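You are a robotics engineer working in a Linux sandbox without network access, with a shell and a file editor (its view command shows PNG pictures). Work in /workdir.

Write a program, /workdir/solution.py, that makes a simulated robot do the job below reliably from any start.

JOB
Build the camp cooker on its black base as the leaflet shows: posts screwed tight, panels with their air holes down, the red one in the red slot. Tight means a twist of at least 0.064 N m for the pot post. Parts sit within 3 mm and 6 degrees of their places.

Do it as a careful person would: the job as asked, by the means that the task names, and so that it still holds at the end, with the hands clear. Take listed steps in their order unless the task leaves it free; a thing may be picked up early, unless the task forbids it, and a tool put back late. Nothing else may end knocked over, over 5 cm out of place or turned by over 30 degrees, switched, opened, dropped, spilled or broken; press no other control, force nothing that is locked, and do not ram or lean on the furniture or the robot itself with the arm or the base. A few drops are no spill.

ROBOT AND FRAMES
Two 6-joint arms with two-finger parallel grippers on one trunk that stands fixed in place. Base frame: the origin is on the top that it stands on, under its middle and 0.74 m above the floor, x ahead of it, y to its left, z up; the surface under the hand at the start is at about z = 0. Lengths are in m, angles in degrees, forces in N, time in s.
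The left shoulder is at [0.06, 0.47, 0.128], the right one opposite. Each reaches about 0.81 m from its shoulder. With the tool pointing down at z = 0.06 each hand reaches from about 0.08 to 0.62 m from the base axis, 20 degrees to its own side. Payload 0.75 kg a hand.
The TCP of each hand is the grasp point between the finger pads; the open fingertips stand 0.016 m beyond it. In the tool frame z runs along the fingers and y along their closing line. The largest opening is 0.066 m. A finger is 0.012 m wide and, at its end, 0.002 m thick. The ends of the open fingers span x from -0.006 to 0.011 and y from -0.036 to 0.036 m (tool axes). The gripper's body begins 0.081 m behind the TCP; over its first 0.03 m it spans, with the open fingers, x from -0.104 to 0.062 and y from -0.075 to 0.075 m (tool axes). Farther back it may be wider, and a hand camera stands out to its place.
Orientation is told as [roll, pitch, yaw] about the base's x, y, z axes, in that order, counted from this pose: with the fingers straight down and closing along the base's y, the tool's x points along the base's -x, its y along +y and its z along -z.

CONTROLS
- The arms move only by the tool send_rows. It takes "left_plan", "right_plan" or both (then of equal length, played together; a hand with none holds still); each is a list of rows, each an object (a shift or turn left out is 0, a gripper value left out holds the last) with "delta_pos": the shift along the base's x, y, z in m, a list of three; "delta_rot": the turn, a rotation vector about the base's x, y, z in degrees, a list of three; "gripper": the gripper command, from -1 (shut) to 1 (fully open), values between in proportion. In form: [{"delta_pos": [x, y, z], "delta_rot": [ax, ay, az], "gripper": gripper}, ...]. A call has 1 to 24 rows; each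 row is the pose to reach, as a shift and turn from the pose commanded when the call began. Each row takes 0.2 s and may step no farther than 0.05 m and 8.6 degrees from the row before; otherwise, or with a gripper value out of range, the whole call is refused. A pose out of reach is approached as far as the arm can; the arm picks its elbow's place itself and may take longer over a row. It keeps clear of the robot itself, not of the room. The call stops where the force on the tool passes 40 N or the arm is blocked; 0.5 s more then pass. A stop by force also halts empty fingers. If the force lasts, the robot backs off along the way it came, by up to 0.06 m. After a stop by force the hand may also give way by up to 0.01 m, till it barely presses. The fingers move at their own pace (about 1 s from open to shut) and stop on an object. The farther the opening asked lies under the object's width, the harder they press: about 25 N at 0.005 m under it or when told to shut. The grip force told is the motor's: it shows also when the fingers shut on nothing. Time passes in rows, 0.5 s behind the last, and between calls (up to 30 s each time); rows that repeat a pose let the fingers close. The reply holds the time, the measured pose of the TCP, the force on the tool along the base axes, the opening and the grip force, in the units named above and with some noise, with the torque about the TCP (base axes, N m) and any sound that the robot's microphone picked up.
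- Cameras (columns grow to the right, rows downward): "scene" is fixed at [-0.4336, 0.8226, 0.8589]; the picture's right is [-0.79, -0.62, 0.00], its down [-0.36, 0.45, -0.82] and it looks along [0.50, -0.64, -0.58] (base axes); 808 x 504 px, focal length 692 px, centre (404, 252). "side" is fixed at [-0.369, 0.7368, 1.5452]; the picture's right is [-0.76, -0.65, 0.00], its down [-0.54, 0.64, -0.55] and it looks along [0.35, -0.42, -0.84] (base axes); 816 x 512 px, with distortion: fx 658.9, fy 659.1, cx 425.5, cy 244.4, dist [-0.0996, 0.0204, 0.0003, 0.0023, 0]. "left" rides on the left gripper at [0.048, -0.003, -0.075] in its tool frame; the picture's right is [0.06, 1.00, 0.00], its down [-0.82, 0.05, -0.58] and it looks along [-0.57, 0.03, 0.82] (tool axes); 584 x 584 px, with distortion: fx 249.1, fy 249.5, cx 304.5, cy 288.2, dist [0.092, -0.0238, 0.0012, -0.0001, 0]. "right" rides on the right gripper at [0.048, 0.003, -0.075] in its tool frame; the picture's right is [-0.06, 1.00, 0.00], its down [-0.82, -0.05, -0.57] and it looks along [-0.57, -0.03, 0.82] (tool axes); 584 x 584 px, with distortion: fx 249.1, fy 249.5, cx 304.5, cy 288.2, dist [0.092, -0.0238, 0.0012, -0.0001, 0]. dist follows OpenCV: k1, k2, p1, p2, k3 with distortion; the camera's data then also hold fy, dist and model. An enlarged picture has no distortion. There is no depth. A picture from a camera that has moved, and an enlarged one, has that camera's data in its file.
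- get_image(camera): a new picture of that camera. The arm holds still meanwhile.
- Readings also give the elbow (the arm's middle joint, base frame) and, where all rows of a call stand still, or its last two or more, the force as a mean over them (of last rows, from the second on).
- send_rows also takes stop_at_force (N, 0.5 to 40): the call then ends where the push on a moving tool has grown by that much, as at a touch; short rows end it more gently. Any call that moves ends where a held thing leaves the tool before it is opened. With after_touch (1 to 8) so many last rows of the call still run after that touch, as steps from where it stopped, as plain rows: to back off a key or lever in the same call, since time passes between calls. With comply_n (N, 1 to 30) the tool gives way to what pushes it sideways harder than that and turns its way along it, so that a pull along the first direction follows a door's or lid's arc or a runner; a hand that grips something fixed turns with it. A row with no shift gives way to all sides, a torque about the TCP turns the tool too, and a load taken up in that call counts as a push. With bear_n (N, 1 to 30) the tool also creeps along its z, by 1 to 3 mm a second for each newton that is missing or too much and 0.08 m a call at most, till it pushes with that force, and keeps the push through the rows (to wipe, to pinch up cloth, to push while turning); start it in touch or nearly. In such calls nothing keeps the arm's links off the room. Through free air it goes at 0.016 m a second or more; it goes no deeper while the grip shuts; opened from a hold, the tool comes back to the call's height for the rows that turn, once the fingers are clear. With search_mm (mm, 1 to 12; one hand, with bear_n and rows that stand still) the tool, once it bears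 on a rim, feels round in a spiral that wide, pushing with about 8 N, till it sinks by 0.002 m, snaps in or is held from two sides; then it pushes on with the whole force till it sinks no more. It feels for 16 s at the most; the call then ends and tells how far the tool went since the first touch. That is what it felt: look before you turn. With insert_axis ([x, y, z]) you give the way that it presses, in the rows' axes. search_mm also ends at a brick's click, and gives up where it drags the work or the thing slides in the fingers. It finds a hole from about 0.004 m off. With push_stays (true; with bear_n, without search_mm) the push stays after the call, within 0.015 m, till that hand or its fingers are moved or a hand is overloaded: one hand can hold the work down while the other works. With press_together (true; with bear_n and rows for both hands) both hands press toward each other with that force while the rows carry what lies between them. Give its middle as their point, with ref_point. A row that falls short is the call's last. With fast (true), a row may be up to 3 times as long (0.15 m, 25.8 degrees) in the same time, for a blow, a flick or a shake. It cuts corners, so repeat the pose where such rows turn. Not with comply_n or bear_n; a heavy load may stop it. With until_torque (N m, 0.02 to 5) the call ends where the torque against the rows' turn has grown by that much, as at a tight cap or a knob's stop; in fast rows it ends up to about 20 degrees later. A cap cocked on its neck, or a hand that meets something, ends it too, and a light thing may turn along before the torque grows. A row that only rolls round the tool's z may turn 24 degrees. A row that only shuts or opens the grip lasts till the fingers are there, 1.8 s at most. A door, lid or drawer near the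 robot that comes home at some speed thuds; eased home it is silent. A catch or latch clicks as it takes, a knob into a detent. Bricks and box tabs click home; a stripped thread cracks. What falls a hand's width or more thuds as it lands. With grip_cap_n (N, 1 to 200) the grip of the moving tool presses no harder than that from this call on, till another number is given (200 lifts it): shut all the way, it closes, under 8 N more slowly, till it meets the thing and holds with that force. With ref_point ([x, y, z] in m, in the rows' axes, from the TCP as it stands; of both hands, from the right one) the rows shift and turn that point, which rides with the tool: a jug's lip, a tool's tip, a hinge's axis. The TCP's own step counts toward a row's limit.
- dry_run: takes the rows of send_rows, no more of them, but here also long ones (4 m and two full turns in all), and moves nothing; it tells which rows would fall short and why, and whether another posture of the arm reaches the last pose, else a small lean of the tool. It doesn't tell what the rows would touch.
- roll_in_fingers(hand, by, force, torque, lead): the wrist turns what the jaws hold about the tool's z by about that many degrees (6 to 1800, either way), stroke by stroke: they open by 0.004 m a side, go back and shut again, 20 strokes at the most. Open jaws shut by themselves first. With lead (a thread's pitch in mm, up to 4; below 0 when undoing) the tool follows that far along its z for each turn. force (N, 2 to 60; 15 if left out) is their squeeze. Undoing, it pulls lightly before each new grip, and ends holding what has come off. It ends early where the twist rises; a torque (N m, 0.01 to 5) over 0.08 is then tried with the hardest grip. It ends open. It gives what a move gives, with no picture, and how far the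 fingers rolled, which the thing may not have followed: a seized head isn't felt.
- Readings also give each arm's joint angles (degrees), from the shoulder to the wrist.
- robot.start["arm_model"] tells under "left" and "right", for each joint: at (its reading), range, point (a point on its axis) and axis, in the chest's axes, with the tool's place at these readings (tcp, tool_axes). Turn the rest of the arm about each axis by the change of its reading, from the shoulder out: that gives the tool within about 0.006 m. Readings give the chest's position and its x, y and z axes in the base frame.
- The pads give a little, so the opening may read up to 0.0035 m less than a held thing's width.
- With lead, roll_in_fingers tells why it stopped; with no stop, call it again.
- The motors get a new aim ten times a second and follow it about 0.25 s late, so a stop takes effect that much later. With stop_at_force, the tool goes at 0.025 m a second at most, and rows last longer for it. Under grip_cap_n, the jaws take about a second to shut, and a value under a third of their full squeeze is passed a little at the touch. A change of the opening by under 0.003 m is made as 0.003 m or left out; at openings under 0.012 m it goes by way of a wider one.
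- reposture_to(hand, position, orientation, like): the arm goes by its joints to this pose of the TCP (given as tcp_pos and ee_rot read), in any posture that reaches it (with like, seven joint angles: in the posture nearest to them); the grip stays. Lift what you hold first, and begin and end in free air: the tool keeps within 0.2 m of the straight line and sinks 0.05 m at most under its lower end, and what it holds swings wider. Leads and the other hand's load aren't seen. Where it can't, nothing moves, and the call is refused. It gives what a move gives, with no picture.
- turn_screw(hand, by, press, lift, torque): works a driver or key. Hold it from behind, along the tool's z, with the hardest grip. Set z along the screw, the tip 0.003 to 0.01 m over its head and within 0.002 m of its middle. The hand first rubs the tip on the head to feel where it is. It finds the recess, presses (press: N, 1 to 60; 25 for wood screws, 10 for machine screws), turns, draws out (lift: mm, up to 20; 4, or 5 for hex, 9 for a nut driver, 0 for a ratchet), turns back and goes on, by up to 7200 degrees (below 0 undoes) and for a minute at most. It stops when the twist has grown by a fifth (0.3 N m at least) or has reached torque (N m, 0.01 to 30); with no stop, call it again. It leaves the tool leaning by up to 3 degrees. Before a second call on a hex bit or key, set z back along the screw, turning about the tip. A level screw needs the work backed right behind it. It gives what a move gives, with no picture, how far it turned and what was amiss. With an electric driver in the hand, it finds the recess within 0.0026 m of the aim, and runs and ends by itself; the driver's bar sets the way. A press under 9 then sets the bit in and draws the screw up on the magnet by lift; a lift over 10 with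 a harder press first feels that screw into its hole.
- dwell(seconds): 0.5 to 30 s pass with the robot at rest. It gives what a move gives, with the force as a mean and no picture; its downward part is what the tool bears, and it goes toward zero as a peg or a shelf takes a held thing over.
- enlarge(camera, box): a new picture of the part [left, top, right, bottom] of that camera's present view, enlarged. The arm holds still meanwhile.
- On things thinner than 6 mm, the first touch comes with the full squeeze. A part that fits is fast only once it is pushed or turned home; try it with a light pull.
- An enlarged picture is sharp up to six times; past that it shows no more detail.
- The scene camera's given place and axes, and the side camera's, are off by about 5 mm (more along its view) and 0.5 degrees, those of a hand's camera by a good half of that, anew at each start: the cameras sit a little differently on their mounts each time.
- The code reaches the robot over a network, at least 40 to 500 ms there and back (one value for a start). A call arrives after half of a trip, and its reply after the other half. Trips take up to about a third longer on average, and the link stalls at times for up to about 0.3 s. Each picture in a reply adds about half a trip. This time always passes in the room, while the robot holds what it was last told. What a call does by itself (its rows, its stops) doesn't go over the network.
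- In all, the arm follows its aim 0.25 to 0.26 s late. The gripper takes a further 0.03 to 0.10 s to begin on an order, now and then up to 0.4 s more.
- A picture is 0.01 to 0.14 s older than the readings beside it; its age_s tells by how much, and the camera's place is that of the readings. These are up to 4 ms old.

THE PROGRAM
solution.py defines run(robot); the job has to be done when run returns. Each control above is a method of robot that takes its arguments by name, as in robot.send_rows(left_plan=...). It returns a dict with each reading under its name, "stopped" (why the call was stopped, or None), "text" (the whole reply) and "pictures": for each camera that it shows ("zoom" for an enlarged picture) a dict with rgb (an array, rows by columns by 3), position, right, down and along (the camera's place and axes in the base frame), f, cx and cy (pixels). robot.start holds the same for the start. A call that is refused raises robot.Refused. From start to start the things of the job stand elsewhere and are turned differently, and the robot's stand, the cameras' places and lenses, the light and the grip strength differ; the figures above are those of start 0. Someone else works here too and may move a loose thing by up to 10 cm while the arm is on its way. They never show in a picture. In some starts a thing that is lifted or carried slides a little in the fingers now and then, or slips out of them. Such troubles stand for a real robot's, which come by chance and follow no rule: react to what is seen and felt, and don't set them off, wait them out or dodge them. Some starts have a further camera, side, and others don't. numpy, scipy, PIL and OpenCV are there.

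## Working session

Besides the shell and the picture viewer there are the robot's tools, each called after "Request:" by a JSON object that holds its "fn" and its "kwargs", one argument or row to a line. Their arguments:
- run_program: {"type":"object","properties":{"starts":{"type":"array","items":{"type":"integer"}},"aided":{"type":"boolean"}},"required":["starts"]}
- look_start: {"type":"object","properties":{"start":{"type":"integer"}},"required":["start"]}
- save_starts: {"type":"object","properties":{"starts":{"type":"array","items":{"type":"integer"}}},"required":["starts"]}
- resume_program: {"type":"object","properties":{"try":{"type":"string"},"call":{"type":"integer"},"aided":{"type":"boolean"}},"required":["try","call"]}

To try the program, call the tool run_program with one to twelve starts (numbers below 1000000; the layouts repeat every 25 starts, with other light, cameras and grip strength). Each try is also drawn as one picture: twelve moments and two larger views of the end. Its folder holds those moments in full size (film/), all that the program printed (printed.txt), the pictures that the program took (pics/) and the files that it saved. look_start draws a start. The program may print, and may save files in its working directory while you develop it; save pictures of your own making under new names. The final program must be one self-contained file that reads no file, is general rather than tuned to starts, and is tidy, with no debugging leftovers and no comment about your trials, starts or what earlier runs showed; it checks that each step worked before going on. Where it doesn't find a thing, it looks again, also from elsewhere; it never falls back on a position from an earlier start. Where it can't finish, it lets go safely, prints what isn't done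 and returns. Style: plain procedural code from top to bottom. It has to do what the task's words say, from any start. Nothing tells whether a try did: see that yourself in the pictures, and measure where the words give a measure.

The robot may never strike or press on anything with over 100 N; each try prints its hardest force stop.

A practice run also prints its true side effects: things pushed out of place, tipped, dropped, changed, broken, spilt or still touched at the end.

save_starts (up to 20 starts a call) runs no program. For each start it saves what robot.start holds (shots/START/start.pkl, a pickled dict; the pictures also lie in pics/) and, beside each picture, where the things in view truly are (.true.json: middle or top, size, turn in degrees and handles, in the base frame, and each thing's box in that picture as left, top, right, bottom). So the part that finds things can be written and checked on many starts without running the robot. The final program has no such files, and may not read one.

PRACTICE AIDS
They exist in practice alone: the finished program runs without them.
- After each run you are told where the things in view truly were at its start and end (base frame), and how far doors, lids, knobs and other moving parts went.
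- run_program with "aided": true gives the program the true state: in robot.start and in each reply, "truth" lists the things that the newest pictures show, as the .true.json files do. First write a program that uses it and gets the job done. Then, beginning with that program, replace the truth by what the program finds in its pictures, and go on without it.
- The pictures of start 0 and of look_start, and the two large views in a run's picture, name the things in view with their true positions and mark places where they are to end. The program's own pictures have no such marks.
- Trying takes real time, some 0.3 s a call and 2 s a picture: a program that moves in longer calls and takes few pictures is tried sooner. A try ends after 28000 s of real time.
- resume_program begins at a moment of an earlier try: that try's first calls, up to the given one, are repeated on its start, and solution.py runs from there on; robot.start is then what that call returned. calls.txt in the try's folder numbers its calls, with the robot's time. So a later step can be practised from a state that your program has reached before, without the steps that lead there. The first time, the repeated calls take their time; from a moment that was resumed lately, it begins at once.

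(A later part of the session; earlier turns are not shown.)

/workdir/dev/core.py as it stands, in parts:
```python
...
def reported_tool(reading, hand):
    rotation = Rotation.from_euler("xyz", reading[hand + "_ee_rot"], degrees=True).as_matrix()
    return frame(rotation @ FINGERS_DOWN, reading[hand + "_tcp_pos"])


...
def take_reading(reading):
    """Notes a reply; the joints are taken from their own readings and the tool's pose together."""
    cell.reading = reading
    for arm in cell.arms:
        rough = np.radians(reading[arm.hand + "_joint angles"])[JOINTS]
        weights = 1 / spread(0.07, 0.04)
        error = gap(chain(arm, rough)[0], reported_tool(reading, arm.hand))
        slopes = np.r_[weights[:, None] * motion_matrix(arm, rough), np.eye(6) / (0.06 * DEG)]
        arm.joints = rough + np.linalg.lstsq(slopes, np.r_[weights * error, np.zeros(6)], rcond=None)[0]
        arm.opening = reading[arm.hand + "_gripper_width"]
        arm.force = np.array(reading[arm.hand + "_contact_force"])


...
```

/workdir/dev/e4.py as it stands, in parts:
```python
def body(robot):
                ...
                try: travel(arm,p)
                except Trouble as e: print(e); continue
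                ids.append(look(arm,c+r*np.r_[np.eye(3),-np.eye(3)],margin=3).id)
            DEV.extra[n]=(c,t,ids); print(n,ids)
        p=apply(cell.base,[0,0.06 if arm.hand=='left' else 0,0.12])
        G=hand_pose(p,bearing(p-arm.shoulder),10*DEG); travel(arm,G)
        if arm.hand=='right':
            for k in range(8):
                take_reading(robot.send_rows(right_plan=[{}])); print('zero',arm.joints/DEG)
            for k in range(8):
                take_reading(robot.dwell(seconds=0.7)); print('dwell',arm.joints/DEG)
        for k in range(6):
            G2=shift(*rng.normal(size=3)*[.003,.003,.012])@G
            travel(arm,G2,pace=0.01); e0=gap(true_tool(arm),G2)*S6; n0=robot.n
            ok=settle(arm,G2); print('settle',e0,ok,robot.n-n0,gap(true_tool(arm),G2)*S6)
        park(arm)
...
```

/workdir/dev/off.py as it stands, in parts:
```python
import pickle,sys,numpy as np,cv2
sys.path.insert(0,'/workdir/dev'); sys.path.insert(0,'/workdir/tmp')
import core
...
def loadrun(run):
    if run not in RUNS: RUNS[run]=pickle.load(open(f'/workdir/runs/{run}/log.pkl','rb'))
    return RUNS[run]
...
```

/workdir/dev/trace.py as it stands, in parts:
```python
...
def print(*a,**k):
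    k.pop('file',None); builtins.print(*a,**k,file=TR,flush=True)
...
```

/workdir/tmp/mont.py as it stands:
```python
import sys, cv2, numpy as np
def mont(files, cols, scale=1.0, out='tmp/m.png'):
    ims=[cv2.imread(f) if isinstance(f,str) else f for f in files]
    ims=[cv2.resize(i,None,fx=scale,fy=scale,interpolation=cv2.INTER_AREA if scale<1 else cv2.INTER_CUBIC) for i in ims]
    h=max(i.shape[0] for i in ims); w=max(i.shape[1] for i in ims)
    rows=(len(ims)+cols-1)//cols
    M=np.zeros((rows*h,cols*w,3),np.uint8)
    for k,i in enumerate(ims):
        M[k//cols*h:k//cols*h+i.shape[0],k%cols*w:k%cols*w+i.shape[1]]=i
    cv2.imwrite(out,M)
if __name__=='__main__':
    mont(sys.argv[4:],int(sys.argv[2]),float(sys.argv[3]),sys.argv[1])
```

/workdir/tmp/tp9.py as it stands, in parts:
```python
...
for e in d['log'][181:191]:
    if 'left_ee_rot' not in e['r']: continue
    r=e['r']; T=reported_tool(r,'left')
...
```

Request:
{"fn": "run_program", "kwargs": {
  "starts": [101,102,103,104,105,106],
  "aided": true
}}

```text
start 101: the program ran to its end; ended at 2797 s after 794 calls; force stops 3, the hardest at 60 N; side effects: none; picture: runs/061_start101/film.png
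truly, at the start (base frame, m): priming pan middle [0.143, -0.043, 0.008], turned 12.0 degrees; red can stove middle [0.443, -0.225, 0.032], turned -54.0 degrees; copper filler cover middle [0.34, -0.22, 0.018], turned -90.0 degrees; pot ring middle [0.217, -0.352, 0.02], turned -160.0 degrees; blue brew pot middle [0.41, -0.36, 0.044], turned -90.0 degrees; blue brew lid middle [0.254, 0.338, 0.024], turned -74.0 degrees; low windscreen panel middle [0.4, 0.1, 0.032], turned 0.0 degrees; tall windscreen panel middle [0.4, 0.147, 0.052], turned 0.0 degrees; tall windscreen panel middle [0.4, 0.192, 0.052], turned 0.0 degrees; tall windscreen panel middle [0.4, 0.237, 0.052], turned 0.0 degrees; tall windscreen panel middle [0.4, 0.282, 0.052], turned 0.0 degrees; tall windscreen panel middle [0.4, 0.327, 0.052], turned 0.0 degrees; pot post middle [0.265, 0.095, 0.051], turned -90.0 degrees; pot post middle [0.265, 0.15, 0.051], turned -90.0 degrees; pot post middle [0.265, 0.205, 0.051], turned -90.0 degrees; cooker base middle [0.335, -0.055, 0.02], turned -90.0 degrees
truly, at the end (base frame, m): priming pan middle [0.143, -0.043, 0.008], turned 12.0 degrees; red can stove middle [0.469, -0.263, 0.032], turned -59.0 degrees; copper filler cover middle [0.367, -0.248, 0.018], turned -95.0 degrees; pot ring middle [0.232, -0.368, 0.02], turned -165.0 degrees; blue brew pot middle [0.423, -0.394, 0.044], turned -95.0 degrees; blue brew lid middle [0.332, 0.315, 0.024], turned -80.0 degrees; low windscreen panel middle [0.456, 0.062, 0.031], turned -5.0 degrees; tall windscreen panel middle [0.491, 0.107, 0.024], turned -5.0 degrees; tall windscreen panel middle [0.332, -0.147, 0.062], turned 145.0 degrees; tall windscreen panel middle [0.409, -0.155, 0.062],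 turned 25.0 degrees; tall windscreen panel middle [0.468, 0.234, 0.022], turned 23.0 degrees; tall windscreen panel middle [0.477, 0.292, 0.051], turned -5.0 degrees; pot post middle [0.35, -0.123, 0.065], turned -110.0 degrees; pot post middle [0.424, -0.089, 0.065], turned -62.0 degrees; pot post middle [0.357, -0.041, 0.065], turned -94.0 degrees; checked dish towel middle [0.636, 0.402, 0.024], its own corners [[0.645, 0.27, 0.001], [0.587, 0.369, 0.001], [0.707, 0.518, 0.001], [0.689, 0.361, 0.014]], 19% lying open
 0.234, 0.022], 23.0, 90)] v 216
   error [-57.8 36.5 0.5]
   scoop left 91 (30 34 lean -36) bank 45 spot [361.8 221.6] -83 c705 t2350
 RECOVER tall panel c712 t2405 Trouble('the fingers did not get round the tall panel') open 21.1
 look_for tall panel c714 t2409 [444.6 288.4 21.6]
   found [444.4 288.1 21.9] tilt 90
   truth [([0.491, 0.107, 0.024], -5.0, 71), ([0.468, 0.234, 0.022], 23.0, 90)] v 221
   error [-57.6 36.5 0.4]
   scoop left 93 (-30 46 lean 70) bank -54 spot [363.8 261.6] 17 c724 t2445
 RECOVER tall panel c729 t2490 Trouble('the fingers did not get round the tall panel') open 21.6
 look_for tall panel c731 t2494 [444.1 288.7 21.6]
   found [444.3 288.1 21.9] tilt 90
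   truth [([0.491, 0.107, 0.024], -5.0, 72), ([0.468, 0.234, 0.022], 23.0, 90)] v 226
   error [-57.7 36.4 0.4]
   scoop left 94 (30 46 lean -50) bank 54 spot [354.1 61.8] -143 c740 t2522
 RECOVER tall panel c747 t2578 Trouble('the fingers did not get round the tall panel') open 22.1
 look_for tall panel c749 t2582 [444.5 288.3 21.8]
   found [444.3 288.1 22.2] tilt 90
   truth [([0.491, 0.107, 0.024], -5.0, 72), ([0.468, 0.234, 0.022], 23.0, 90)] v 231
   error [-57.8 36.4 0.6]
   scoop left 96 (-30 46 lean 70) bank -54 spot [359.9 181.7] 37 c759 t2616
 RECOVER tall panel c764 t2661 Trouble('the fingers did not get round the tall panel') open 21.8
 look_for tall panel c766 t2665 [444.1 288.8 21.4]
   found [444.1 288.2 21.8] tilt 90
   truth [([0.491, 0.107, 0.024], -5.0, 72), ([0.468, 0.234, 0.022], 23.0, 90)] v 236
   error [-57.9 36.5 0.2]
   scoop left 99 (30 46 lean -50) bank 54 spot [356.0 101.8] 177 c775 t2696
 RECOVER tall panel c782 t2751 Trouble('the fingers did not get round the tall panel') open 21.6
 look_for tall panel c784 t2755 [444.6 288.3 21.9]
   found [444.3 288.2 22.2] tilt 90
   truth [([0.491, 0.107, 0.024], -5.0, 72), ([0.468, 0.234, 0.022], 23.0, 90)] v 241
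   error [-57.7 36.5 0.7]
FAILED tall panel at 0 degrees c794 t2796 Trouble('the tall panel would not stay in its seat')
Traceback (most recent call last):
  File "solution.py", line 2050, in dev_run
    try: body(Proxy(robot))
         ~~~~^^^^^^^^^^^^^^
  File "solution.py", line 2161, in body
    _run(robot)
    ~~~~^^^^^^^
  File "solution.py", line 1991, in run
    if attempt(*steps[0]):
       ~~~~~~~^^^^^^^^^^^
  File "solution.py", line 2167, in attempt
    if FAILS.count(name)>1: raise RuntimeError('given up')
                            ^^^^^^^^^^^^^^^^^^^^^^^^^^^^^^
RuntimeError: given up

start 102: the program ran to its end; ended at 1126 s after 524 calls; force stops 0; side effects: none; picture: runs/061_start102/film.png
truly, at the start (base frame, m): priming pan middle [0.164, -0.205, 0.013], turned 167.0 degrees; red can stove middle [0.416, -0.244, 0.032], turned -176.0 degrees; copper filler cover middle [0.346, -0.207, 0.018], turned -73.0 degrees; pot ring middle [0.241, -0.333, 0.02], turned -178.0 degrees; blue brew pot middle [0.41, -0.359, 0.044], turned -90.0 degrees; blue brew lid middle [0.175, 0.337, 0.022], turned 166.0 degrees; low windscreen panel middle [0.4, 0.1, 0.032], turned 0.0 degrees; tall windscreen panel middle [0.4, 0.148, 0.052], turned 0.0 degrees; tall windscreen panel middle [0.4, 0.193, 0.052], turned 0.0 degrees; tall windscreen panel middle [0.4, 0.238, 0.052], turned 0.0 degrees; tall windscreen panel middle [0.4, 0.283, 0.052], turned 0.0 degrees; tall windscreen panel middle [0.4, 0.328, 0.052], turned 0.0 degrees; pot post middle [0.265, 0.095, 0.051], turned -90.0 degrees; pot post middle [0.265, 0.15, 0.051], turned -90.0 degrees; pot post middle [0.265, 0.205, 0.051], turned -90.0 degrees; cooker base middle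 [0.335, -0.055, 0.02], turned -90.0 degrees
truly, at the end (base frame, m): priming pan middle [0.163, -0.205, 0.013], turned 167.0 degrees; red can stove middle [0.416, -0.244, 0.032], turned -176.0 degrees; copper filler cover middle [0.346, -0.207, 0.018], turned -73.0 degrees; pot ring middle [0.241, -0.333, 0.02], turned -178.0 degrees; blue brew pot middle [0.41, -0.359, 0.044], turned -90.0 degrees; blue brew lid middle [0.174, 0.337, 0.022], turned 167.0 degrees; low windscreen panel middle [0.4, 0.098, 0.031], turned 0.0 degrees; tall windscreen panel middle [0.373, -0.122, 0.062], turned -149.0 degrees; tall windscreen panel middle [0.295, -0.121, 0.062], turned -30.0 degrees; tall windscreen panel middle [0.413, -0.054, 0.062], turned -90.0 degrees; tall windscreen panel middle [0.375, 0.013, 0.062], turned -30.0 degrees; tall windscreen panel middle [0.392, 0.394, 0.007], turned 5.0 degrees; pot post middle [0.311, -0.095, 0.065], turned -106.0 degrees; pot post middle [0.382, -0.054, 0.065], turned -59.0 degrees; pot post middle [0.311, -0.013, 0.065], turned -89.0 degrees; checked dish towel middle [0.636, 0.402, 0.024], its own corners [[0.645, 0.27, 0.001], [0.587, 0.369, 0.001], [0.707, 0.518, 0.001], [0.688, 0.362, 0.014]], 19% lying open
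[388.7 252.7 39.4]
   found [393.2 249.4 9.2] tilt 32
   truth [([0.404, 0.264, 0.046], 0.0, 32)] v 103
   error [-1.1 -0.1 -0.7]
   scoop left 26 (-30 28 lean 50) bank 15 spot [302.3 81.6] -19 c319 t665
   RESCUED c342 t713
DROP 4 c388 t790 y 5 a -3 open 0.0
 RECOVER tall panel c388 t790 Lost('dropped') open 0.0
 look_for tall panel c395 t806 [391.4 293.9 40.2]
   found [383.9 293.4 9.4] tilt 34
   truth [([0.396, 0.309, 0.046], 0.0, 32)] v 126
   error [-1.8 0.3 -1.4]
   scoop left 22 (-30 34 lean 50) bank 15 spot [301.9 122.1] -79 c405 t839
 RECOVER tall panel c406 t846 Trouble('the left hand cannot reach [0.32 0.33 0.07]') open 22.4
 look_for tall panel c408 t848 [383.9 293.4 9.4]
   found [384.0 293.4 9.6] tilt 34
   truth [([0.396, 0.309, 0.046], 0.0, 32)] v 130
   error [-1.8 0.1 -1.2]
   scoop left 26 (-30 34 lean 50) bank 15 spot [302.3 82.1] -19 c418 t884
 RECOVER tall panel c419 t890 Trouble('the left hand cannot reach [0.32 0.33 0.07]') open 21.6
 look_for tall panel c421 t892 [384.0 293.4 9.6]
   found [383.7 293.5 9.2] tilt 34
   truth [([0.396, 0.309, 0.046], 0.0, 32)] v 134
   error [-2.0 0.3 -1.5]
   scoop left 30 (30 76 lean -50) bank -15 spot [299.4 322.0] -39 c431 t924
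 RECOVER tall panel c432 t930 Trouble('the left hand cannot reach [0.32 0.35 0.1 ]') open 21.9
 look_for tall panel c434 t933 [383.7 293.5 9.2]
   found [383.8 293.3 9.7] tilt 34
   truth [([0.396, 0.309, 0.046], 0.0, 32)] v 138
   error [-1.9 -0.0 -1.0]
   scoop left 30 (-30 34 lean 50) bank 15 spot [301.4 162.1] -19 c444 t965
   RESCUED c462 t1007
DROP 5 c503 t1068 y 2 a -3 open 0.0
 RECOVER tall panel c503 t1068 Lost('dropped') open 0.0
 look_for tall panel c510 t1084 [386.6 337.0 39.2]
   found [382.8 360.1 10.6] tilt 97
   truth [([0.392, 0.394, 0.007], 5.0, 97)] v 159
   error [-2.1 0.1 -1.5]
FAILED tall panel at 120 degrees c520 t1114 Trouble('no hand can bring the tall panel to its seat')
FAILED tall panel at 120 degrees c524 t1126 Trouble('no hand can bring the tall panel to its seat')
Traceback (most recent call last):
  File "solution.py", line 2050, in dev_run
    try: body(Proxy(robot))
         ~~~~^^^^^^^^^^^^^^
  File "solution.py", line 2161, in body
    _run(robot)
    ~~~~^^^^^^^
  File "solution.py", line 1991, in run
    if attempt(*steps[0]):
       ~~~~~~~^^^^^^^^^^^
  File "solution.py", line 2167, in attempt
    if FAILS.count(name)>1: raise RuntimeError('given up')
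                            ^^^^^^^^^^^^^^^^^^^^^^^^^^^^^^
RuntimeError: given up

start 103: the program ran to its end; ended at 1021 s after 551 calls; force stops 0; side effects: none; picture: runs/061_start103/film.png
truly, at the start (base frame, m): priming pan middle [0.272, -0.223, 0.017], turned -90.0 degrees; red can stove middle [0.43, -0.22, 0.032], turned -90.0 degrees; copper filler cover middle [0.345, -0.244, 0.018], turned 39.0 degrees; pot ring middle [0.236, -0.33, 0.02], turned 2.0 degrees; blue brew pot middle [0.41, -0.36, 0.044], turned -90.0 degrees; blue brew lid middle [0.228, 0.334, 0.024], turned -90.0 degrees; low windscreen panel middle [0.4, 0.1, 0.032], turned 0.0 degrees; tall windscreen panel middle [0.4, 0.147, 0.052], turned 0.0 degrees; tall windscreen panel middle [0.4, 0.192, 0.052], turned 0.0 degrees; tall windscreen panel middle [0.4, 0.237, 0.052], turned 0.0 degrees; tall windscreen panel middle [0.4, 0.282, 0.052], turned 0.0 degrees; tall windscreen panel middle [0.4, 0.327, 0.052], turned 0.0 degrees; pot post middle [0.265, 0.095, 0.051], turned -90.0 degrees; pot post middle [0.265, 0.15, 0.051], turned -90.0 degrees; pot post middle [0.265, 0.205, 0.051], turned -90.0 degrees; cooker base middle [0.335, -0.055, 0.02], turned -90.0 degrees
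truly, at the end (base frame, m): priming pan middle [0.272, -0.223, 0.017], turned -90.0 degrees; red can stove middle [0.43, -0.22, 0.032], turned -90.0 degrees; copper filler cover middle [0.345, -0.244, 0.018], turned 39.0 degrees; pot ring middle [0.236, -0.33, 0.02], turned 2.0 degrees; blue brew pot middle [0.41, -0.359, 0.044], turned -90.0 degrees; blue brew lid middle [0.228, 0.334, 0.024], turned -90.0 degrees; low windscreen panel middle [0.257, -0.055, 0.042], turned 90.0 degrees; tall windscreen panel middle [0.374, -0.123, 0.062], turned 31.0 degrees; tall windscreen panel middle [0.297, -0.124, 0.062], turned 151.0 degrees; tall windscreen panel middle [0.413, -0.056, 0.062], turned -89.0 degrees; tall windscreen panel middle [0.374, 0.012, 0.062], turned -29.0 degrees; tall windscreen panel middle [0.296, 0.012, 0.062], turned 31.0 degrees; pot post middle [0.312, -0.097, 0.065], turned -91.0 degrees; pot post middle [0.382, -0.056, 0.065], turned -76.0 degrees; pot post middle [0.311, -0.015, 0.065], turned -106.0 degrees; cooker base middle [0.335, -0.056, 0.02], turned -90.0 degrees
DROP 1 c139 t263 y -4 a 5 open 0.0
 RECOVER tall panel c139 t263 Lost('dropped') open 0.0
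DROP 2 c221 t396 y -3 a -2 open 0.0
 RECOVER tall panel c221 t396 Lost('dropped') open 0.0
DROP 3 c281 t502 y 6 a -5 open 0.0
 RECOVER tall panel c281 t502 Lost('dropped') open 0.0
 look_for tall panel c288 t518 [420.9 240.5 40.0]
   found [425.5 238.1 9.0] tilt 31
   truth [([0.407, 0.264, 0.046], 0.0, 31)] v 100
   error [0.2 1.0 -0.4]
   scoop left 27 (-30 40 lean 50) bank 15 spot [327.3 150.9] -21 c300 t549
   RESCUED c321 t591
DROP 4 c362 t659 y 4 a 4 open 0.0
 RECOVER tall panel c362 t659 Lost('dropped') open 0.0
 look_for tall panel c369 t674 [417.2 282.7 38.2]
   found [410.5 302.4 22.2] tilt 90
   truth [([0.393, 0.264, 0.022], 2.0, 90)] v 121
   error [-0.1 0.4 -0.2]
   scoop left 59 (-30 46 lean 70) bank -45 spot [327.1 111.6] -41 c379 t704
   RESCUED c399 t754
DROP 5 c439 t806 y -5 a -1 open 0.0
 RECOVER tall panel c439 t806 Lost('dropped') open 0.0
 look_for tall panel c446 t820 [421.1 319.1 37.6]
   found [419.9 312.0 9.0] tilt 0
   truth [] v 147
DROP 6 c520 t961 y -8 a -3 open 0.0
 RECOVER red panel c520 t961 Lost('dropped') open 0.0

start 104: the program ran to its end; ended at 1127 s after 595 calls; force stops 0; side effects: none; picture: runs/061_start104/film.png
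truly, at the start (base frame, m): priming pan middle [0.192, -0.039, 0.017], turned -103.0 degrees; red can stove middle [0.43, -0.17, 0.032], turned -90.0 degrees; copper filler cover middle [0.351, -0.196, 0.018], turned 154.0 degrees; pot ring middle [0.215, -0.344, 0.02], turned 143.0 degrees; blue brew pot middle [0.41, -0.31, 0.044], turned -90.0 degrees; blue brew lid middle [0.227, 0.338, 0.024], turned -76.0 degrees; low windscreen panel middle [0.4, 0.15, 0.032], turned 0.0 degrees; tall windscreen panel middle [0.4, 0.197, 0.052], turned 0.0 degrees; tall windscreen panel middle [0.4, 0.242, 0.052], turned 0.0 degrees; tall windscreen panel middle [0.4, 0.287, 0.052], turned 0.0 degrees; tall windscreen panel middle [0.4, 0.332, 0.052], turned 0.0 degrees; tall windscreen panel middle [0.4, 0.377, 0.052], turned 0.0 degrees; pot post middle [0.265, 0.145, 0.051], turned -90.0 degrees; pot post middle [0.265, 0.2, 0.051], turned -90.0 degrees; pot post middle [0.265, 0.255, 0.051], turned -90.0 degrees; cooker base middle [0.335, -0.005, 0.02], turned -90.0 degrees
truly, at the end (base frame, m): priming pan middle [0.192, -0.039, 0.017], turned -103.0 degrees; red can stove middle [0.43, -0.17, 0.032], turned -90.0 degrees; copper filler cover middle [0.351, -0.196, 0.018], turned 154.0 degrees; pot ring middle [0.215, -0.344, 0.02], turned 143.0 degrees; blue brew pot middle [0.41, -0.31, 0.044], turned -90.0 degrees; blue brew lid middle [0.227, 0.338, 0.024], turned -76.0 degrees; low windscreen panel middle [0.402, 0.121, 0.01], turned 0.0 degrees; tall windscreen panel middle [0.374, -0.073, 0.062], turned 31.0 degrees; tall windscreen panel middle [0.297, -0.073, 0.062], turned -29.0 degrees; tall windscreen panel middle [0.413, -0.006, 0.062], turned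 -89.0 degrees; tall windscreen panel middle [0.374, 0.062, 0.062], turned -29.0 degrees; tall windscreen panel middle [0.296, 0.062, 0.062], turned 31.0 degrees; pot post middle [0.312, -0.046, 0.065], turned -74.0 degrees; pot post middle [0.382, -0.005, 0.065], turned -73.0 degrees; pot post middle [0.311, 0.035, 0.065], turned -105.0 degrees; cooker base middle [0.335, -0.006, 0.02], turned -90.0 degrees
DROP 1 c138 t268 y -4 a 2 open 0.0
 RECOVER tall panel c138 t268 Lost('dropped') open 0.0
DROP 2 c234 t427 y -6 a 5 open 0.0
 RECOVER tall panel c234 t427 Lost('dropped') open 0.0
 look_for tall panel c241 t443 [382.3 246.6 36.9]
   found [386.6 237.8 9.0] tilt 0
   truth [([0.4, 0.235, 0.057], 1.0, 12)] v 88
   error [2.3 -4.4 -5.2]
 RECOVER tall panel c260 t502 Lost('the tall panel is not where it was') open 22.2
DROP 3 c332 t624 y 3 a -3 open 0.0
 RECOVER tall panel c332 t624 Lost('dropped') open 0.0
 look_for tall panel c339 t640 [384.2 298.9 39.4]
   found [377.3 303.0 9.1] tilt 28
   truth [([0.393, 0.316, 0.047], 0.0, 29)] v 117
   error [0.9 -0.8 -0.1]
   scoop left 17 (-30 34 lean 50) bank 15 spot [296.4 131.1] -19 c351 t674
   RESCUED c370 t717
DROP 4 c417 t786 y 6 a 5 open 0.0
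 RECOVER tall panel c417 t786 Lost('dropped') open 0.0
 look_for tall panel c424 t801 [382.2 344.7 36.7]
   found [388.2 361.6 22.4] tilt 90
   truth [([0.401, 0.312, 0.022], -5.0, 90)] v 140
   error [0.9 0.1 0.1]
   scoop left 59 (-30 46 lean 70) bank -45 spot [296.3 130.5] -19 c434 t836
   RESCUED c456 t890
DROP 5 c502 t952 y -4 a -1 open 0.0
 RECOVER tall panel c502 t952 Lost('dropped') open 0.0
DROP 6 c574 t1068 y -9 a -5 open 0.0
 RECOVER red panel c574 t1068 Lost('dropped') open 0.0
 look_for red panel c582 t1085 [389.2 149.2 38.9]
   found [388.7 105.8 10.3] tilt 90
   truth [([0.402, 0.121, 0.01], 0.0, 90)] v 186
   error [0.2 -0.1 0.4]
FAILED red panel c591 t1114 Trouble('no hand can bring the red panel to its seat')
FAILED red panel c595 t1127 Trouble('no hand can bring the red panel to its seat')
Traceback (most recent call last):
  File "solution.py", line 2050, in dev_run
    try: body(Proxy(robot))
         ~~~~^^^^^^^^^^^^^^
  File "solution.py", line 2161, in body
    _run(robot)
    ~~~~^^^^^^^
  File "solution.py", line 1991, in run
    if attempt(*steps[0]):
       ~~~~~~~^^^^^^^^^^^
  File "solution.py", line 2167, in attempt
    if FAILS.count(name)>1: raise RuntimeError('given up')
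                            ^^^^^^^^^^^^^^^^^^^^^^^^^^^^^^
RuntimeError: given up

start 105: the program ran to its end; ended at 1212 s after 460 calls; force stops 1, the hardest at 54 N; side effects: none; picture: runs/061_start105/film.png
truly, at the start (base frame, m): priming pan middle [0.173, -0.096, 0.015], turned -22.0 degrees; red can stove middle [0.43, -0.17, 0.032], turned -90.0 degrees; copper filler cover middle [0.361, -0.147, 0.018], turned -99.0 degrees; pot ring middle [0.16, -0.241, 0.017], turned -80.0 degrees; blue brew pot middle [0.41, -0.309, 0.044], turned -90.0 degrees; blue brew lid middle [0.251, 0.375, 0.024], turned -100.0 degrees; low windscreen panel middle [0.4, 0.15, 0.032], turned 0.0 degrees; tall windscreen panel middle [0.4, 0.198, 0.052], turned 0.0 degrees; tall windscreen panel middle [0.4, 0.243, 0.052], turned 0.0 degrees; tall windscreen panel middle [0.4, 0.288, 0.052], turned 0.0 degrees; tall windscreen panel middle [0.4, 0.333, 0.052], turned 0.0 degrees; tall windscreen panel middle [0.4, 0.378, 0.052], turned 0.0 degrees; pot post middle [0.265, 0.145, 0.051], turned -90.0 degrees; pot post middle [0.265, 0.2, 0.051], turned -90.0 degrees; pot post middle [0.265, 0.255, 0.051], turned -90.0 degrees; cooker base middle [0.335, -0.005, 0.02], turned -90.0 degrees
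truly, at the end (base frame, m): priming pan middle [0.174, -0.091, 0.012], turned -14.0 degrees; red can stove middle [0.447, -0.173, 0.032], turned -93.0 degrees; copper filler cover middle [0.379, -0.146, 0.018], turned -102.0 degrees; pot ring middle [0.164, -0.235, 0.017], turned -75.0 degrees; blue brew pot middle [0.419, -0.311, 0.044], turned -93.0 degrees; blue brew lid middle [0.297, 0.381, 0.024], turned -103.0 degrees; low windscreen panel middle [0.472, 0.125, 0.017], turned 0.0 degrees; tall windscreen panel middle [0.399, -0.077, 0.061], turned 27.0 degrees; tall windscreen panel middle [0.473, 0.237, 0.022], turned 10.0 degrees; tall windscreen panel middle [0.441, 0.287, 0.051], turned -3.0 degrees; tall windscreen panel middle [0.443, 0.332, 0.051], turned -3.0 degrees; tall windscreen panel middle [0.446, 0.377, 0.051], turned -3.0 degrees; pot post middle [0.335, -0.043, 0.065], turned -93.0 degrees; pot post middle [0.407, -0.006, 0.065], turned -91.0 degrees; pot post middle [0.34, 0.038, 0.065], turned -108.0 degrees; cooker base middle [0.361, -0.004, 0.02], turned -93.0 degrees
] tilt 90
   truth [([0.43, 0.234, 0.022], 17.0, 90)] v 101
   error [-0.5 -0.1 0.0]
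   scoop left 114 (30 76 lean -36) bank 54 spot [307.4 248.9] -59 c301 t696
 RECOVER tall panel c307 t727 Trouble('the left hand was stopped on its way') open 20.8
 look_for tall panel c309 t730 [414.2 279.4 21.7]
   found [414.3 279.1 22.5] tilt 90
   truth [([0.452, 0.129, 0.017], 2.0, 108), ([0.43, 0.234, 0.022], 17.0, 90)] v 106
   error [-0.6 -0.4 0.3]
   scoop left 116 (-30 76 lean 78) bank -45 spot [306.3 368.9] -79 c319 t765
 RECOVER tall panel c328 t803 Trouble('the fingers did not get round the tall panel') open 22.8
 look_for tall panel c330 t807 [414.4 279.4 22.1]
   found [414.3 279.4 22.2] tilt 90
   truth [([0.451, 0.129, 0.017], 2.0, 108), ([0.43, 0.234, 0.022], 17.0, 90)] v 111
   error [-0.6 -0.2 0.0]
   scoop left 119 (30 76 lean -36) bank 54 spot [308.2 168.9] -119 c339 t837
 RECOVER tall panel c348 t883 Lost('a part slipped out of the left hand') open 0.0
 look_for tall panel c350 t886 [413.8 275.7 48.9]
   found [427.6 287.6 22.4] tilt 90
   truth [([0.451, 0.129, 0.017], 2.0, 108), ([0.434, 0.24, 0.022], 4.0, 90)] v 116
   error [-0.7 0.2 0.1]
FAILED tall panel at -120 degrees c360 t918 Trouble('the tall panel would not stay in its seat')
   scoop left 93 (-30 64 lean 78) bank -54 spot [306.7 328.9] 41 c364 t924
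 RECOVER tall panel c373 t954 Trouble('the fingers did not get round the tall panel') open 22.1
 look_for tall panel c375 t957 [428.1 287.5 22.2]
   found [453.0 284.2 22.3] tilt 90
   truth [([0.472, 0.125, 0.017], 0.0, 108), ([0.457, 0.236, 0.022], 2.0, 90)] v 121
   error [0.3 0.5 -0.0]
   scoop left 93 (-30 52 lean 70) bank -54 spot [308.2 168.9] -19 c384 t983
 RECOVER tall panel c392 t1011 Lost('the tall panel is not in the fingers') open 0.0
 look_for tall panel c394 t1014 [439.7 274.7 49.5]
   truth [([0.472, 0.125, 0.017], 0.0, 108), ([0.473, 0.237, 0.022], 10.0, 90)] v 151
FAILED tall panel at -120 degrees c460 t1211 Trouble('the tall panel was not found')
Traceback (most recent call last):
  File "solution.py", line 2050, in dev_run
    try: body(Proxy(robot))
         ~~~~^^^^^^^^^^^^^^
  File "solution.py", line 2161, in body
    _run(robot)
    ~~~~^^^^^^^
  File "solution.py", line 1991, in run
    if attempt(*steps[0]):
       ~~~~~~~^^^^^^^^^^^
  File "solution.py", line 2167, in attempt
    if FAILS.count(name)>1: raise RuntimeError('given up')
                            ^^^^^^^^^^^^^^^^^^^^^^^^^^^^^^
RuntimeError: given up

start 106: the program ran to its end; ended at 2038 s after 913 calls; force stops 1, the hardest at 40 N; side effects: none; picture: runs/061_start106/film.png
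truly, at the start (base frame, m): priming pan middle [0.178, -0.029, 0.015], turned -57.0 degrees; red can stove middle [0.409, -0.221, 0.032], turned -108.0 degrees; copper filler cover middle [0.34, -0.22, 0.018], turned -90.0 degrees; pot ring middle [0.229, -0.395, 0.02], turned -68.0 degrees; blue brew pot middle [0.41, -0.359, 0.044], turned -90.0 degrees; blue brew lid middle [0.249, 0.339, 0.024], turned -126.0 degrees; low windscreen panel middle [0.4, 0.1, 0.032], turned 0.0 degrees; tall windscreen panel middle [0.4, 0.148, 0.052], turned 0.0 degrees; tall windscreen panel middle [0.4, 0.193, 0.052], turned 0.0 degrees; tall windscreen panel middle [0.4, 0.238, 0.052], turned 0.0 degrees; tall windscreen panel middle [0.4, 0.283, 0.052], turned 0.0 degrees; tall windscreen panel middle [0.4, 0.328, 0.052], turned 0.0 degrees; pot post middle [0.265, 0.095, 0.051], turned -90.0 degrees; pot post middle [0.265, 0.15, 0.051], turned -90.0 degrees; pot post middle [0.265, 0.205, 0.051], turned -90.0 degrees; cooker base middle [0.335, -0.055, 0.02], turned -90.0 degrees
truly, at the end (base frame, m): priming pan middle [0.179, -0.029, 0.013], turned -47.0 degrees; red can stove middle [0.423, -0.227, 0.032], turned -111.0 degrees; copper filler cover middle [0.354, -0.223, 0.018], turned -93.0 degrees; pot ring middle [0.235, -0.393, 0.02], turned -71.0 degrees; blue brew pot middle [0.418, -0.366, 0.044], turned -93.0 degrees; blue brew lid middle [0.289, 0.339, 0.024], turned -128.0 degrees; low windscreen panel middle [0.429, 0.096, 0.031], turned -3.0 degrees; tall windscreen panel middle [0.395, -0.131, 0.061], turned -153.0 degrees; tall windscreen panel middle [0.315, -0.124, 0.062], turned 148.0 degrees; tall windscreen panel middle [0.398, 0.008, 0.062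], turned -32.0 degrees; tall windscreen panel middle [0.439, -0.062, 0.061], turned 87.0 degrees; tall windscreen panel middle [0.268, 0.048, 0.01], turned -147.0 degrees; pot post middle [0.332, -0.098, 0.065], turned -109.0 degrees; pot post middle [0.404, -0.06, 0.065], turned -60.0 degrees; pot post middle [0.335, -0.016, 0.065], turned -92.0 degrees; cooker base middle [0.357, -0.058, 0.02], turned -93.0 degrees
c666 t1469 [315.5 193.4 36.4]
   found [304.9 188.6 12.3] tilt 82
   truth [([0.342, 0.168, 0.019], -116.0, 82)] v 197
   error [-4.7 4.7 -1.0]
   scoop left 75 (-30 28 lean 36) bank 54 spot [315.3 272.6] 0 c675 t1496
 RECOVER tall panel c685 t1524 Lost('the tall panel is not in the fingers') open 0.0
 look_for tall panel c687 t1527 [322.7 190.1 41.7]
   found [291.8 179.5 9.7] tilt 81
   truth [([0.327, 0.155, 0.017], -122.0, 81)] v 202
   error [-4.7 5.1 -1.2]
   scoop left 73 (30 64 lean -36) bank 54 spot [315.3 232.6] -60 c696 t1558
   RESCUED c720 t1612
DROP 5 c788 t1693 y 6 a 4 open 0.0
 RECOVER tall panel c788 t1693 Lost('dropped') open 0.0
 look_for tall panel c795 t1708 [404.7 331.1 37.4]
   found [402.4 350.6 21.9] tilt 90
   truth [([0.404, 0.305, 0.022], 1.0, 90)] v 234
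   error [-5.4 4.6 0.1]
   scoop left 55 (-30 64 lean 70) bank -45 spot [314.9 113.4] -40 c805 t1742
 RECOVER tall panel c814 t1770 Lost('the tall panel is not in the fingers') open 0.0
 look_for tall panel c816 t1773 [395.3 350.4 53.6]
   found [396.6 355.1 21.8] tilt 90
   truth [([0.41, 0.312, 0.022], 17.0, 90)] v 239
   error [-5.5 4.1 -0.0]
   scoop left 59 (-30 64 lean 78) bank -45 spot [314.8 233.4] 0 c825 t1807
 RECOVER tall panel c835 t1834 Lost('the tall panel is not in the fingers') open 0.0
 look_for tall panel c837 t1837 [398.2 354.4 59.6]
   found [404.2 358.2 21.8] tilt 90
   truth [([0.426, 0.318, 0.022], 29.0, 90)] v 244
   error [-5.8 4.5 0.0]
   scoop left 68 (-30 46 lean 70) bank -45 spot [314.8 233.4] -100 c846 t1864
   RESCUED c868 t1918
 RECOVER tall panel c892 t1952 Lost('the tall panel does not show in its seat') open 13.8
 look_for tall panel c900 t1971 [323.1 13.9 19.1]
   found [292.8 15.0 9.8] tilt 90
   truth [([0.268, 0.048, 0.01], -147.0, 90)] v 263
   error [-26.3 0.5 0.1]
FAILED tall panel at 120 degrees c909 t2004 Trouble('no hand can bring the tall panel to its seat')
FAILED tall panel at 120 degrees c913 t2038 Trouble('no hand can bring the tall panel to its seat')
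Traceback (most recent call last):
  File "solution.py", line 2050, in dev_run
    try: body(Proxy(robot))
         ~~~~^^^^^^^^^^^^^^
  File "solution.py", line 2161, in body
    _run(robot)
    ~~~~^^^^^^^
  File "solution.py", line 1991, in run
    if attempt(*steps[0]):
       ~~~~~~~^^^^^^^^^^^
  File "solution.py", line 2167, in attempt
    if FAILS.count(name)>1: raise RuntimeError('given up')
                            ^^^^^^^^^^^^^^^^^^^^^^^^^^^^^^
RuntimeError: given up
```

```bash
cd /workdir; for s in 101 105 106; do echo == $s; grep -E "DROP|scoop|RESCUED|truth|error|FAILED|RECOVER" runs/061_start$s/trace.txt | grep -v dropped | cut -c1-130 | head -34; done
```

```text
== 101
DROP 1 c139 t333 y -8 a -4 open 0.0
   truth [([0.428, 0.148, 0.024], 0.0, 85)] v 60
   error [-0.0 -0.7 -0.1]
   scoop left 59 (30 76 lean -62) bank -30 spot [305.7 166.9] -138 c157 t388
 RECOVER tall panel c160 t431 Trouble('the left hand was stopped on its way') open 18.2
   truth [([0.429, 0.147, 0.023], 0.0, 86)] v 64
   error [0.1 -0.1 -0.3]
   scoop left 70 (-30 76 lean 78) bank 45 spot [306.8 126.9] -18 c171 t466
 RECOVER tall panel c187 t568 Trouble('the left hand cannot reach [0.36 0.2  0.05]') open 21.8
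   truth [([0.434, 0.144, 0.024], 0.0, 71)] v 70
   error [-0.3 -0.6 0.6]
   scoop left 54 (30 76 lean -62) bank -30 spot [302.2 286.8] -118 c202 t630
 RECOVER tall panel c205 t672 Trouble('the left hand was stopped on its way') open 21.0
   truth [([0.434, 0.144, 0.024], 0.0, 71)] v 74
   error [-0.4 -0.9 0.4]
   scoop left 53 (-30 76 lean 60) bank 30 spot [303.4 246.9] 2 c216 t709
 RECOVER tall panel c221 t758 Trouble('the left hand was stopped on its way') open 31.7
   truth [([0.434, 0.146, 0.024], 0.0, 70)] v 78
   error [-0.3 -0.5 0.2]
   scoop left 56 (30 76 lean -62) bank -30 spot [301.1 326.8] 82 c233 t803
 RECOVER tall panel c238 t850 Trouble('the left hand was stopped on its way') open 33.4
   truth [([0.434, 0.146, 0.024], 0.0, 70)] v 83
   error [0.0 -0.6 0.0]
   scoop left 60 (-30 76 lean 60) bank 30 spot [305.7 166.9] 22 c249 t888
 RECOVER tall panel c266 t962 Trouble('the fingers did not get round the tall panel') open 22.4
   truth [([0.462, 0.113, 0.024], -3.0, 70)] v 90
   error [0.3 0.1 -0.1]
FAILED tall panel at -60 degrees c281 t1021 Trouble('the tall panel would not stay in its seat')
   scoop left 59 (-30 76 lean 78) bank 45 spot [308.0 86.9] 22 c285 t1028
 RECOVER tall panel c294 t1072 Lost('the tall panel is not in the fingers') open 0.0
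   truth [([0.481, 0.109, 0.024], -4.0, 71)] v 98
   error [-24.4 99.5 27.6]
 RECOVER tall panel c388 t1281 Lost('the tall panel is not where it was') open 21.9
   truth [([0.481, 0.109, 0.024], -4.0, 71)] v 128
== 105
DROP 1 c148 t297 y -6 a -2 open 0.0
DROP 2 c232 t451 y 5 a 2 open 0.0
   truth [([0.4, 0.223, 0.022], 0.0, 90)] v 86
   error [0.1 0.5 0.0]
   scoop left 61 (-30 46 lean 70) bank -45 spot [308.6 128.9] -19 c248 t501
 RECOVER tall panel c256 t528 Lost('a part slipped out of the left hand') open 0.0
   truth [([0.415, 0.233, 0.022], 18.0, 90)] v 91
   error [-0.1 0.4 0.0]
   scoop left 109 (-30 46 lean 70) bank -45 spot [307.1 288.9] 21 c267 t564
 RECOVER tall panel c273 t594 Trouble('the fingers did not get round the tall panel') open 20.1
   truth [([0.415, 0.233, 0.022], 18.0, 90)] v 96
   error [-0.4 0.3 0.1]
   scoop left 114 (-30 46 lean 70) bank -45 spot [307.8 208.9] 21 c284 t625
 RECOVER tall panel c290 t665 Trouble('the fingers did not get round the tall panel') open 22.4
   truth [([0.43, 0.234, 0.022], 17.0, 90)] v 101
   error [-0.5 -0.1 0.0]
   scoop left 114 (30 76 lean -36) bank 54 spot [307.4 248.9] -59 c301 t696
 RECOVER tall panel c307 t727 Trouble('the left hand was stopped on its way') open 20.8
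   truth [([0.452, 0.129, 0.017], 2.0, 108), ([0.43, 0.234, 0.022], 17.0, 90)] v 106
   error [-0.6 -0.4 0.3]
   scoop left 116 (-30 76 lean 78) bank -45 spot [306.3 368.9] -79 c319 t765
 RECOVER tall panel c328 t803 Trouble('the fingers did not get round the tall panel') open 22.8
   truth [([0.451, 0.129, 0.017], 2.0, 108), ([0.43, 0.234, 0.022], 17.0, 90)] v 111
   error [-0.6 -0.2 0.0]
   scoop left 119 (30 76 lean -36) bank 54 spot [308.2 168.9] -119 c339 t837
 RECOVER tall panel c348 t883 Lost('a part slipped out of the left hand') open 0.0
   truth [([0.451, 0.129, 0.017], 2.0, 108), ([0.434, 0.24, 0.022], 4.0, 90)] v 116
   error [-0.7 0.2 0.1]
FAILED tall panel at -120 degrees c360 t918 Trouble('the tall panel would not stay in its seat')
   scoop left 93 (-30 64 lean 78) bank -54 spot [306.7 328.9] 41 c364 t924
 RECOVER tall panel c373 t954 Trouble('the fingers did not get round the tall panel') open 22.1
   truth [([0.472, 0.125, 0.017], 0.0, 108), ([0.457, 0.236, 0.022], 2.0, 90)] v 121
   error [0.3 0.5 -0.0]
   scoop left 93 (-30 52 lean 70) bank -54 spot [308.2 168.9] -19 c384 t983
== 106
DROP 1 c147 t270 y 2 a 5 open 0.0
   truth [([0.4, 0.142, 0.023], 0.0, 86)] v 62
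   error [0.4 -0.0 -0.2]
   scoop right 68 (30 76 lean -62) bank 45 spot [313.8 -322.6] 120 c164 t316
 RECOVER tall panel c174 t342 Trouble('the fingers did not get round the tall panel') open 22.3
   truth [([0.4, 0.137, 0.022], 0.0, 90)] v 67
   error [-0.2 -0.0 0.1]
   scoop right 85 (30 76 lean -62) bank 45 spot [313.3 -242.6] 140 c187 t374
 RECOVER tall panel c199 t405 Trouble('the fingers did not get round the tall panel') open 22.3
   truth [([0.401, 0.133, 0.022], 0.0, 90)] v 73
   error [-2.8 -2.3 4.4]
   scoop right 78 (-30 46 lean 50) bank -54 spot [312.8 -162.6] 0 c211 t439
 RECOVER tall panel c223 t471 Lost('the tall panel is not in the fingers') open 14.3
   truth [([0.414, 0.141, 0.022], 4.0, 90)] v 78
   error [-0.8 -0.5 0.1]
   scoop right 87 (-30 64 lean 60) bank -54 spot [313.8 -322.6] -20 c239 t511
 RECOVER tall panel c251 t539 Trouble('the fingers did not get round the tall panel') open 22.8
   truth [([0.414, 0.141, 0.022], 4.0, 90)] v 84
   error [-0.3 -0.4 0.1]
   scoop right 88 (30 58 lean -50) bank 54 spot [312.8 -162.6] 160 c264 t575
   RESCUED c292 t631
DROP 2 c335 t692 y 2 a 6 open 0.0
DROP 3 c420 t825 y -8 a -4 open 0.0
   truth [([0.393, 0.234, 0.023], 0.0, 86)] v 131
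   error [-5.5 4.6 -0.7]
   scoop left 56 (-30 64 lean 78) bank 45 spot [315.3 152.8] -20 c437 t875
 RECOVER tall panel c463 t957 Lost('the tall panel is not in the fingers') open 0.0
   truth [([0.363, 0.106, 0.041], 0.0, 43)] v 139
   error [-3.9 4.2 -0.3]
   scoop left 14 (-30 40 lean 36) bank -15 spot [315.3 232.8] -20 c480 t1002
 RECOVER tall panel c489 t1025 Lost('a part slipped out of the left hand') open 0.0
   truth [([0.255, 0.089, 0.018], 18.0, 90)] v 147
   error [145.8 181.4 33.5]
 RECOVER tall panel c552 t1144 Lost('the tall panel is not where it was') open 21.7
```

```bash
cd /workdir/tmp; cat > tp10.py <<'E'
import sys; sys.path.insert(0,'/workdir/dev')
from off import *
run=sys.argv[1]; d=loadrun(run); last=None
for e in d['log']:
    r=e['r']
    if 'left_ee_rot' not in r: continue
    b=[t['centre'][:2]+[t['yaw']] for t in (r.get('truth') or []) if t['name']=='cooker base']
    hand='right' if 'right_plan' in e['args'] else 'left'
    moved=b and last and norm(np.array(b[0][:2])-last[:2])>0.0019
    if moved or r['stopped']:
        T=reported_tool(r,hand); print(e['n'],hand,len(e['args'].get(hand+'_plan',[])),T[:3,3]*1e3,'z',T[:3,2],'x',T[:3,0],'F',r[hand+'_contact_force'],'base',b,(r['stopped'] or '')[:60])
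    if b: last=b[0]
E
for s in 101 105 106; do echo == $s; python3 tp10.py 061_start$s | cut -c1-230; done
```

```text
== 101
160 left 13 [360.5 186.1 106.1] z [ 0.77 -0.38 -0.51] x [0.47 0.88 0.06] F [-1.0, 1.3, -0.3] base [] stopped in row 13 (left hand): the force on the tool passed 
205 left 20 [359.3 169.  103.9] z [ 0.79 -0.3  -0.53] x [0.51 0.81 0.29] F [-1.7, 2.1, 5.4] base [] stopped in row 20 (left hand): the force on the tool passed 
221 left 24 [366.4 187.6  79.1] z [ 0.76 -0.23 -0.6 ] x [ 0.1  -0.88  0.46] F [0.1, -3.5, 0.5] base [] stopped in row 7 (left hand): the arm was blocked (hand on s
223 left 5 [366.4 184.9 179.2] z [ 0.77 -0.26 -0.58] x [ 0.04 -0.89  0.45] F [0.2, 0.0, -0.4] base [[0.337, -0.055, -90.0]] 
238 left 4 [364.5 185.3  79.1] z [ 0.8  -0.21 -0.57] x [0.46 0.81 0.36] F [-1.0, 2.2, 1.4] base [] stopped in row 3 (left hand): the force on the tool passed i
270 left 24 [362.7 193.7 149.2] z [ 0.75 -0.25 -0.61] x [-0.62 -0.57 -0.53] F [-0.2, 0.1, -1.3] base [[0.357, -0.083, -93.0]] 
296 left 3 [431.5 151.  140. ] z [ 0.7   0.05 -0.72] x [-0.28 -0.9  -0.34] F [-0.2, -1.2, -1.1] base [[0.37, -0.084, -94.0]] 
587 left 14 [421.7 200.1  42.5] z [ 0.7   0.07 -0.71] x [-0.1  1.   0. ] F [-0.3, -0.6, -1.8] base [] stopped in row 4 (left hand): the held thing left the tool; 
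589 left 5 [419.  200.5 138.1] z [ 0.7   0.07 -0.71] x [-0.09  1.    0.01] F [-0.8, -0.2, -2.0] base [[0.377, -0.085, -95.0]] 
== 105
256 left 14 [356.2 188.9  39. ] z [ 0.71  0.14 -0.69] x [-0.21  0.98 -0.01] F [0.4, 0.6, -2.0] base [] stopped in row 3 (left hand): the held thing left the tool; 
292 left 6 [363.  184.6 144. ] z [ 0.63  0.4  -0.67] x [-0.55  0.84 -0.01] F [-0.5, 0.3, -1.3] base [[0.345, -0.003, -91.0]] 
307 left 3 [394.5 134.6  73.8] z [ 0.34  0.51 -0.79] x [ 0.9  -0.43  0.11] F [-0.6, 3.1, 3.8] base [] stopped in row 3 (left hand): the force on the tool passed i
348 left 14 [400.4 168.7  66.8] z [ 0.31  0.52 -0.8 ] x [ 0.9  -0.44  0.06] F [-0.2, -0.2, -2.2] base [] stopped in row 8 (left hand): the held thing left the tool; 
375 left 6 [367.9 194.5 144.3] z [ 0.62  0.13 -0.77] x [-0.19  0.98  0.01] F [0.2, 0.0, -1.3] base [[0.361, -0.004, -93.0]] 
== 106
176 right 5 [367.7  68.4 134. ] z [ 0.65  0.21 -0.73] x [ 0.41 -0.91  0.1 ] F [-1.0, -0.8, -1.8] base [[0.335, -0.061, -90.0]] 
201 right 5 [368.9  54.4 135.9] z [ 0.65  0.3  -0.69] x [ 0.39 -0.92 -0.03] F [0.4, 0.0, -2.1] base [[0.335, -0.066, -90.0]] 
221 right 3 [373.8 120.9  33.8] z [ 0.45  0.37 -0.81] x [-0.63  0.77  0.  ] F [-0.2, -0.7, 0.2] base [] stopped in row 1 (right hand): the force on the tool passed 
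228 right 6 [376.  120.2 129. ] z [ 0.45  0.36 -0.82] x [-0.64  0.77 -0.01] F [-1.8, -3.2, -1.2] base [[0.338, -0.059, -90.0]] 
489 left 18 [326.5 109.  174.2] z [ 0.56  0.29 -0.78] x [-0.81  0.4  -0.44] F [0.5, -0.6, -0.4] base [[0.338, -0.059, -90.0]] stopped in row 6 (left hand): the held thing left the tool; 
867 left 7 [310.6 222.7 125.3] z [ 0.01 -0.05 -1.  ] x [ 0.17  0.98 -0.04] F [-0.6, 0.3, -1.8] base [[0.357, -0.058, -93.0]] 
```

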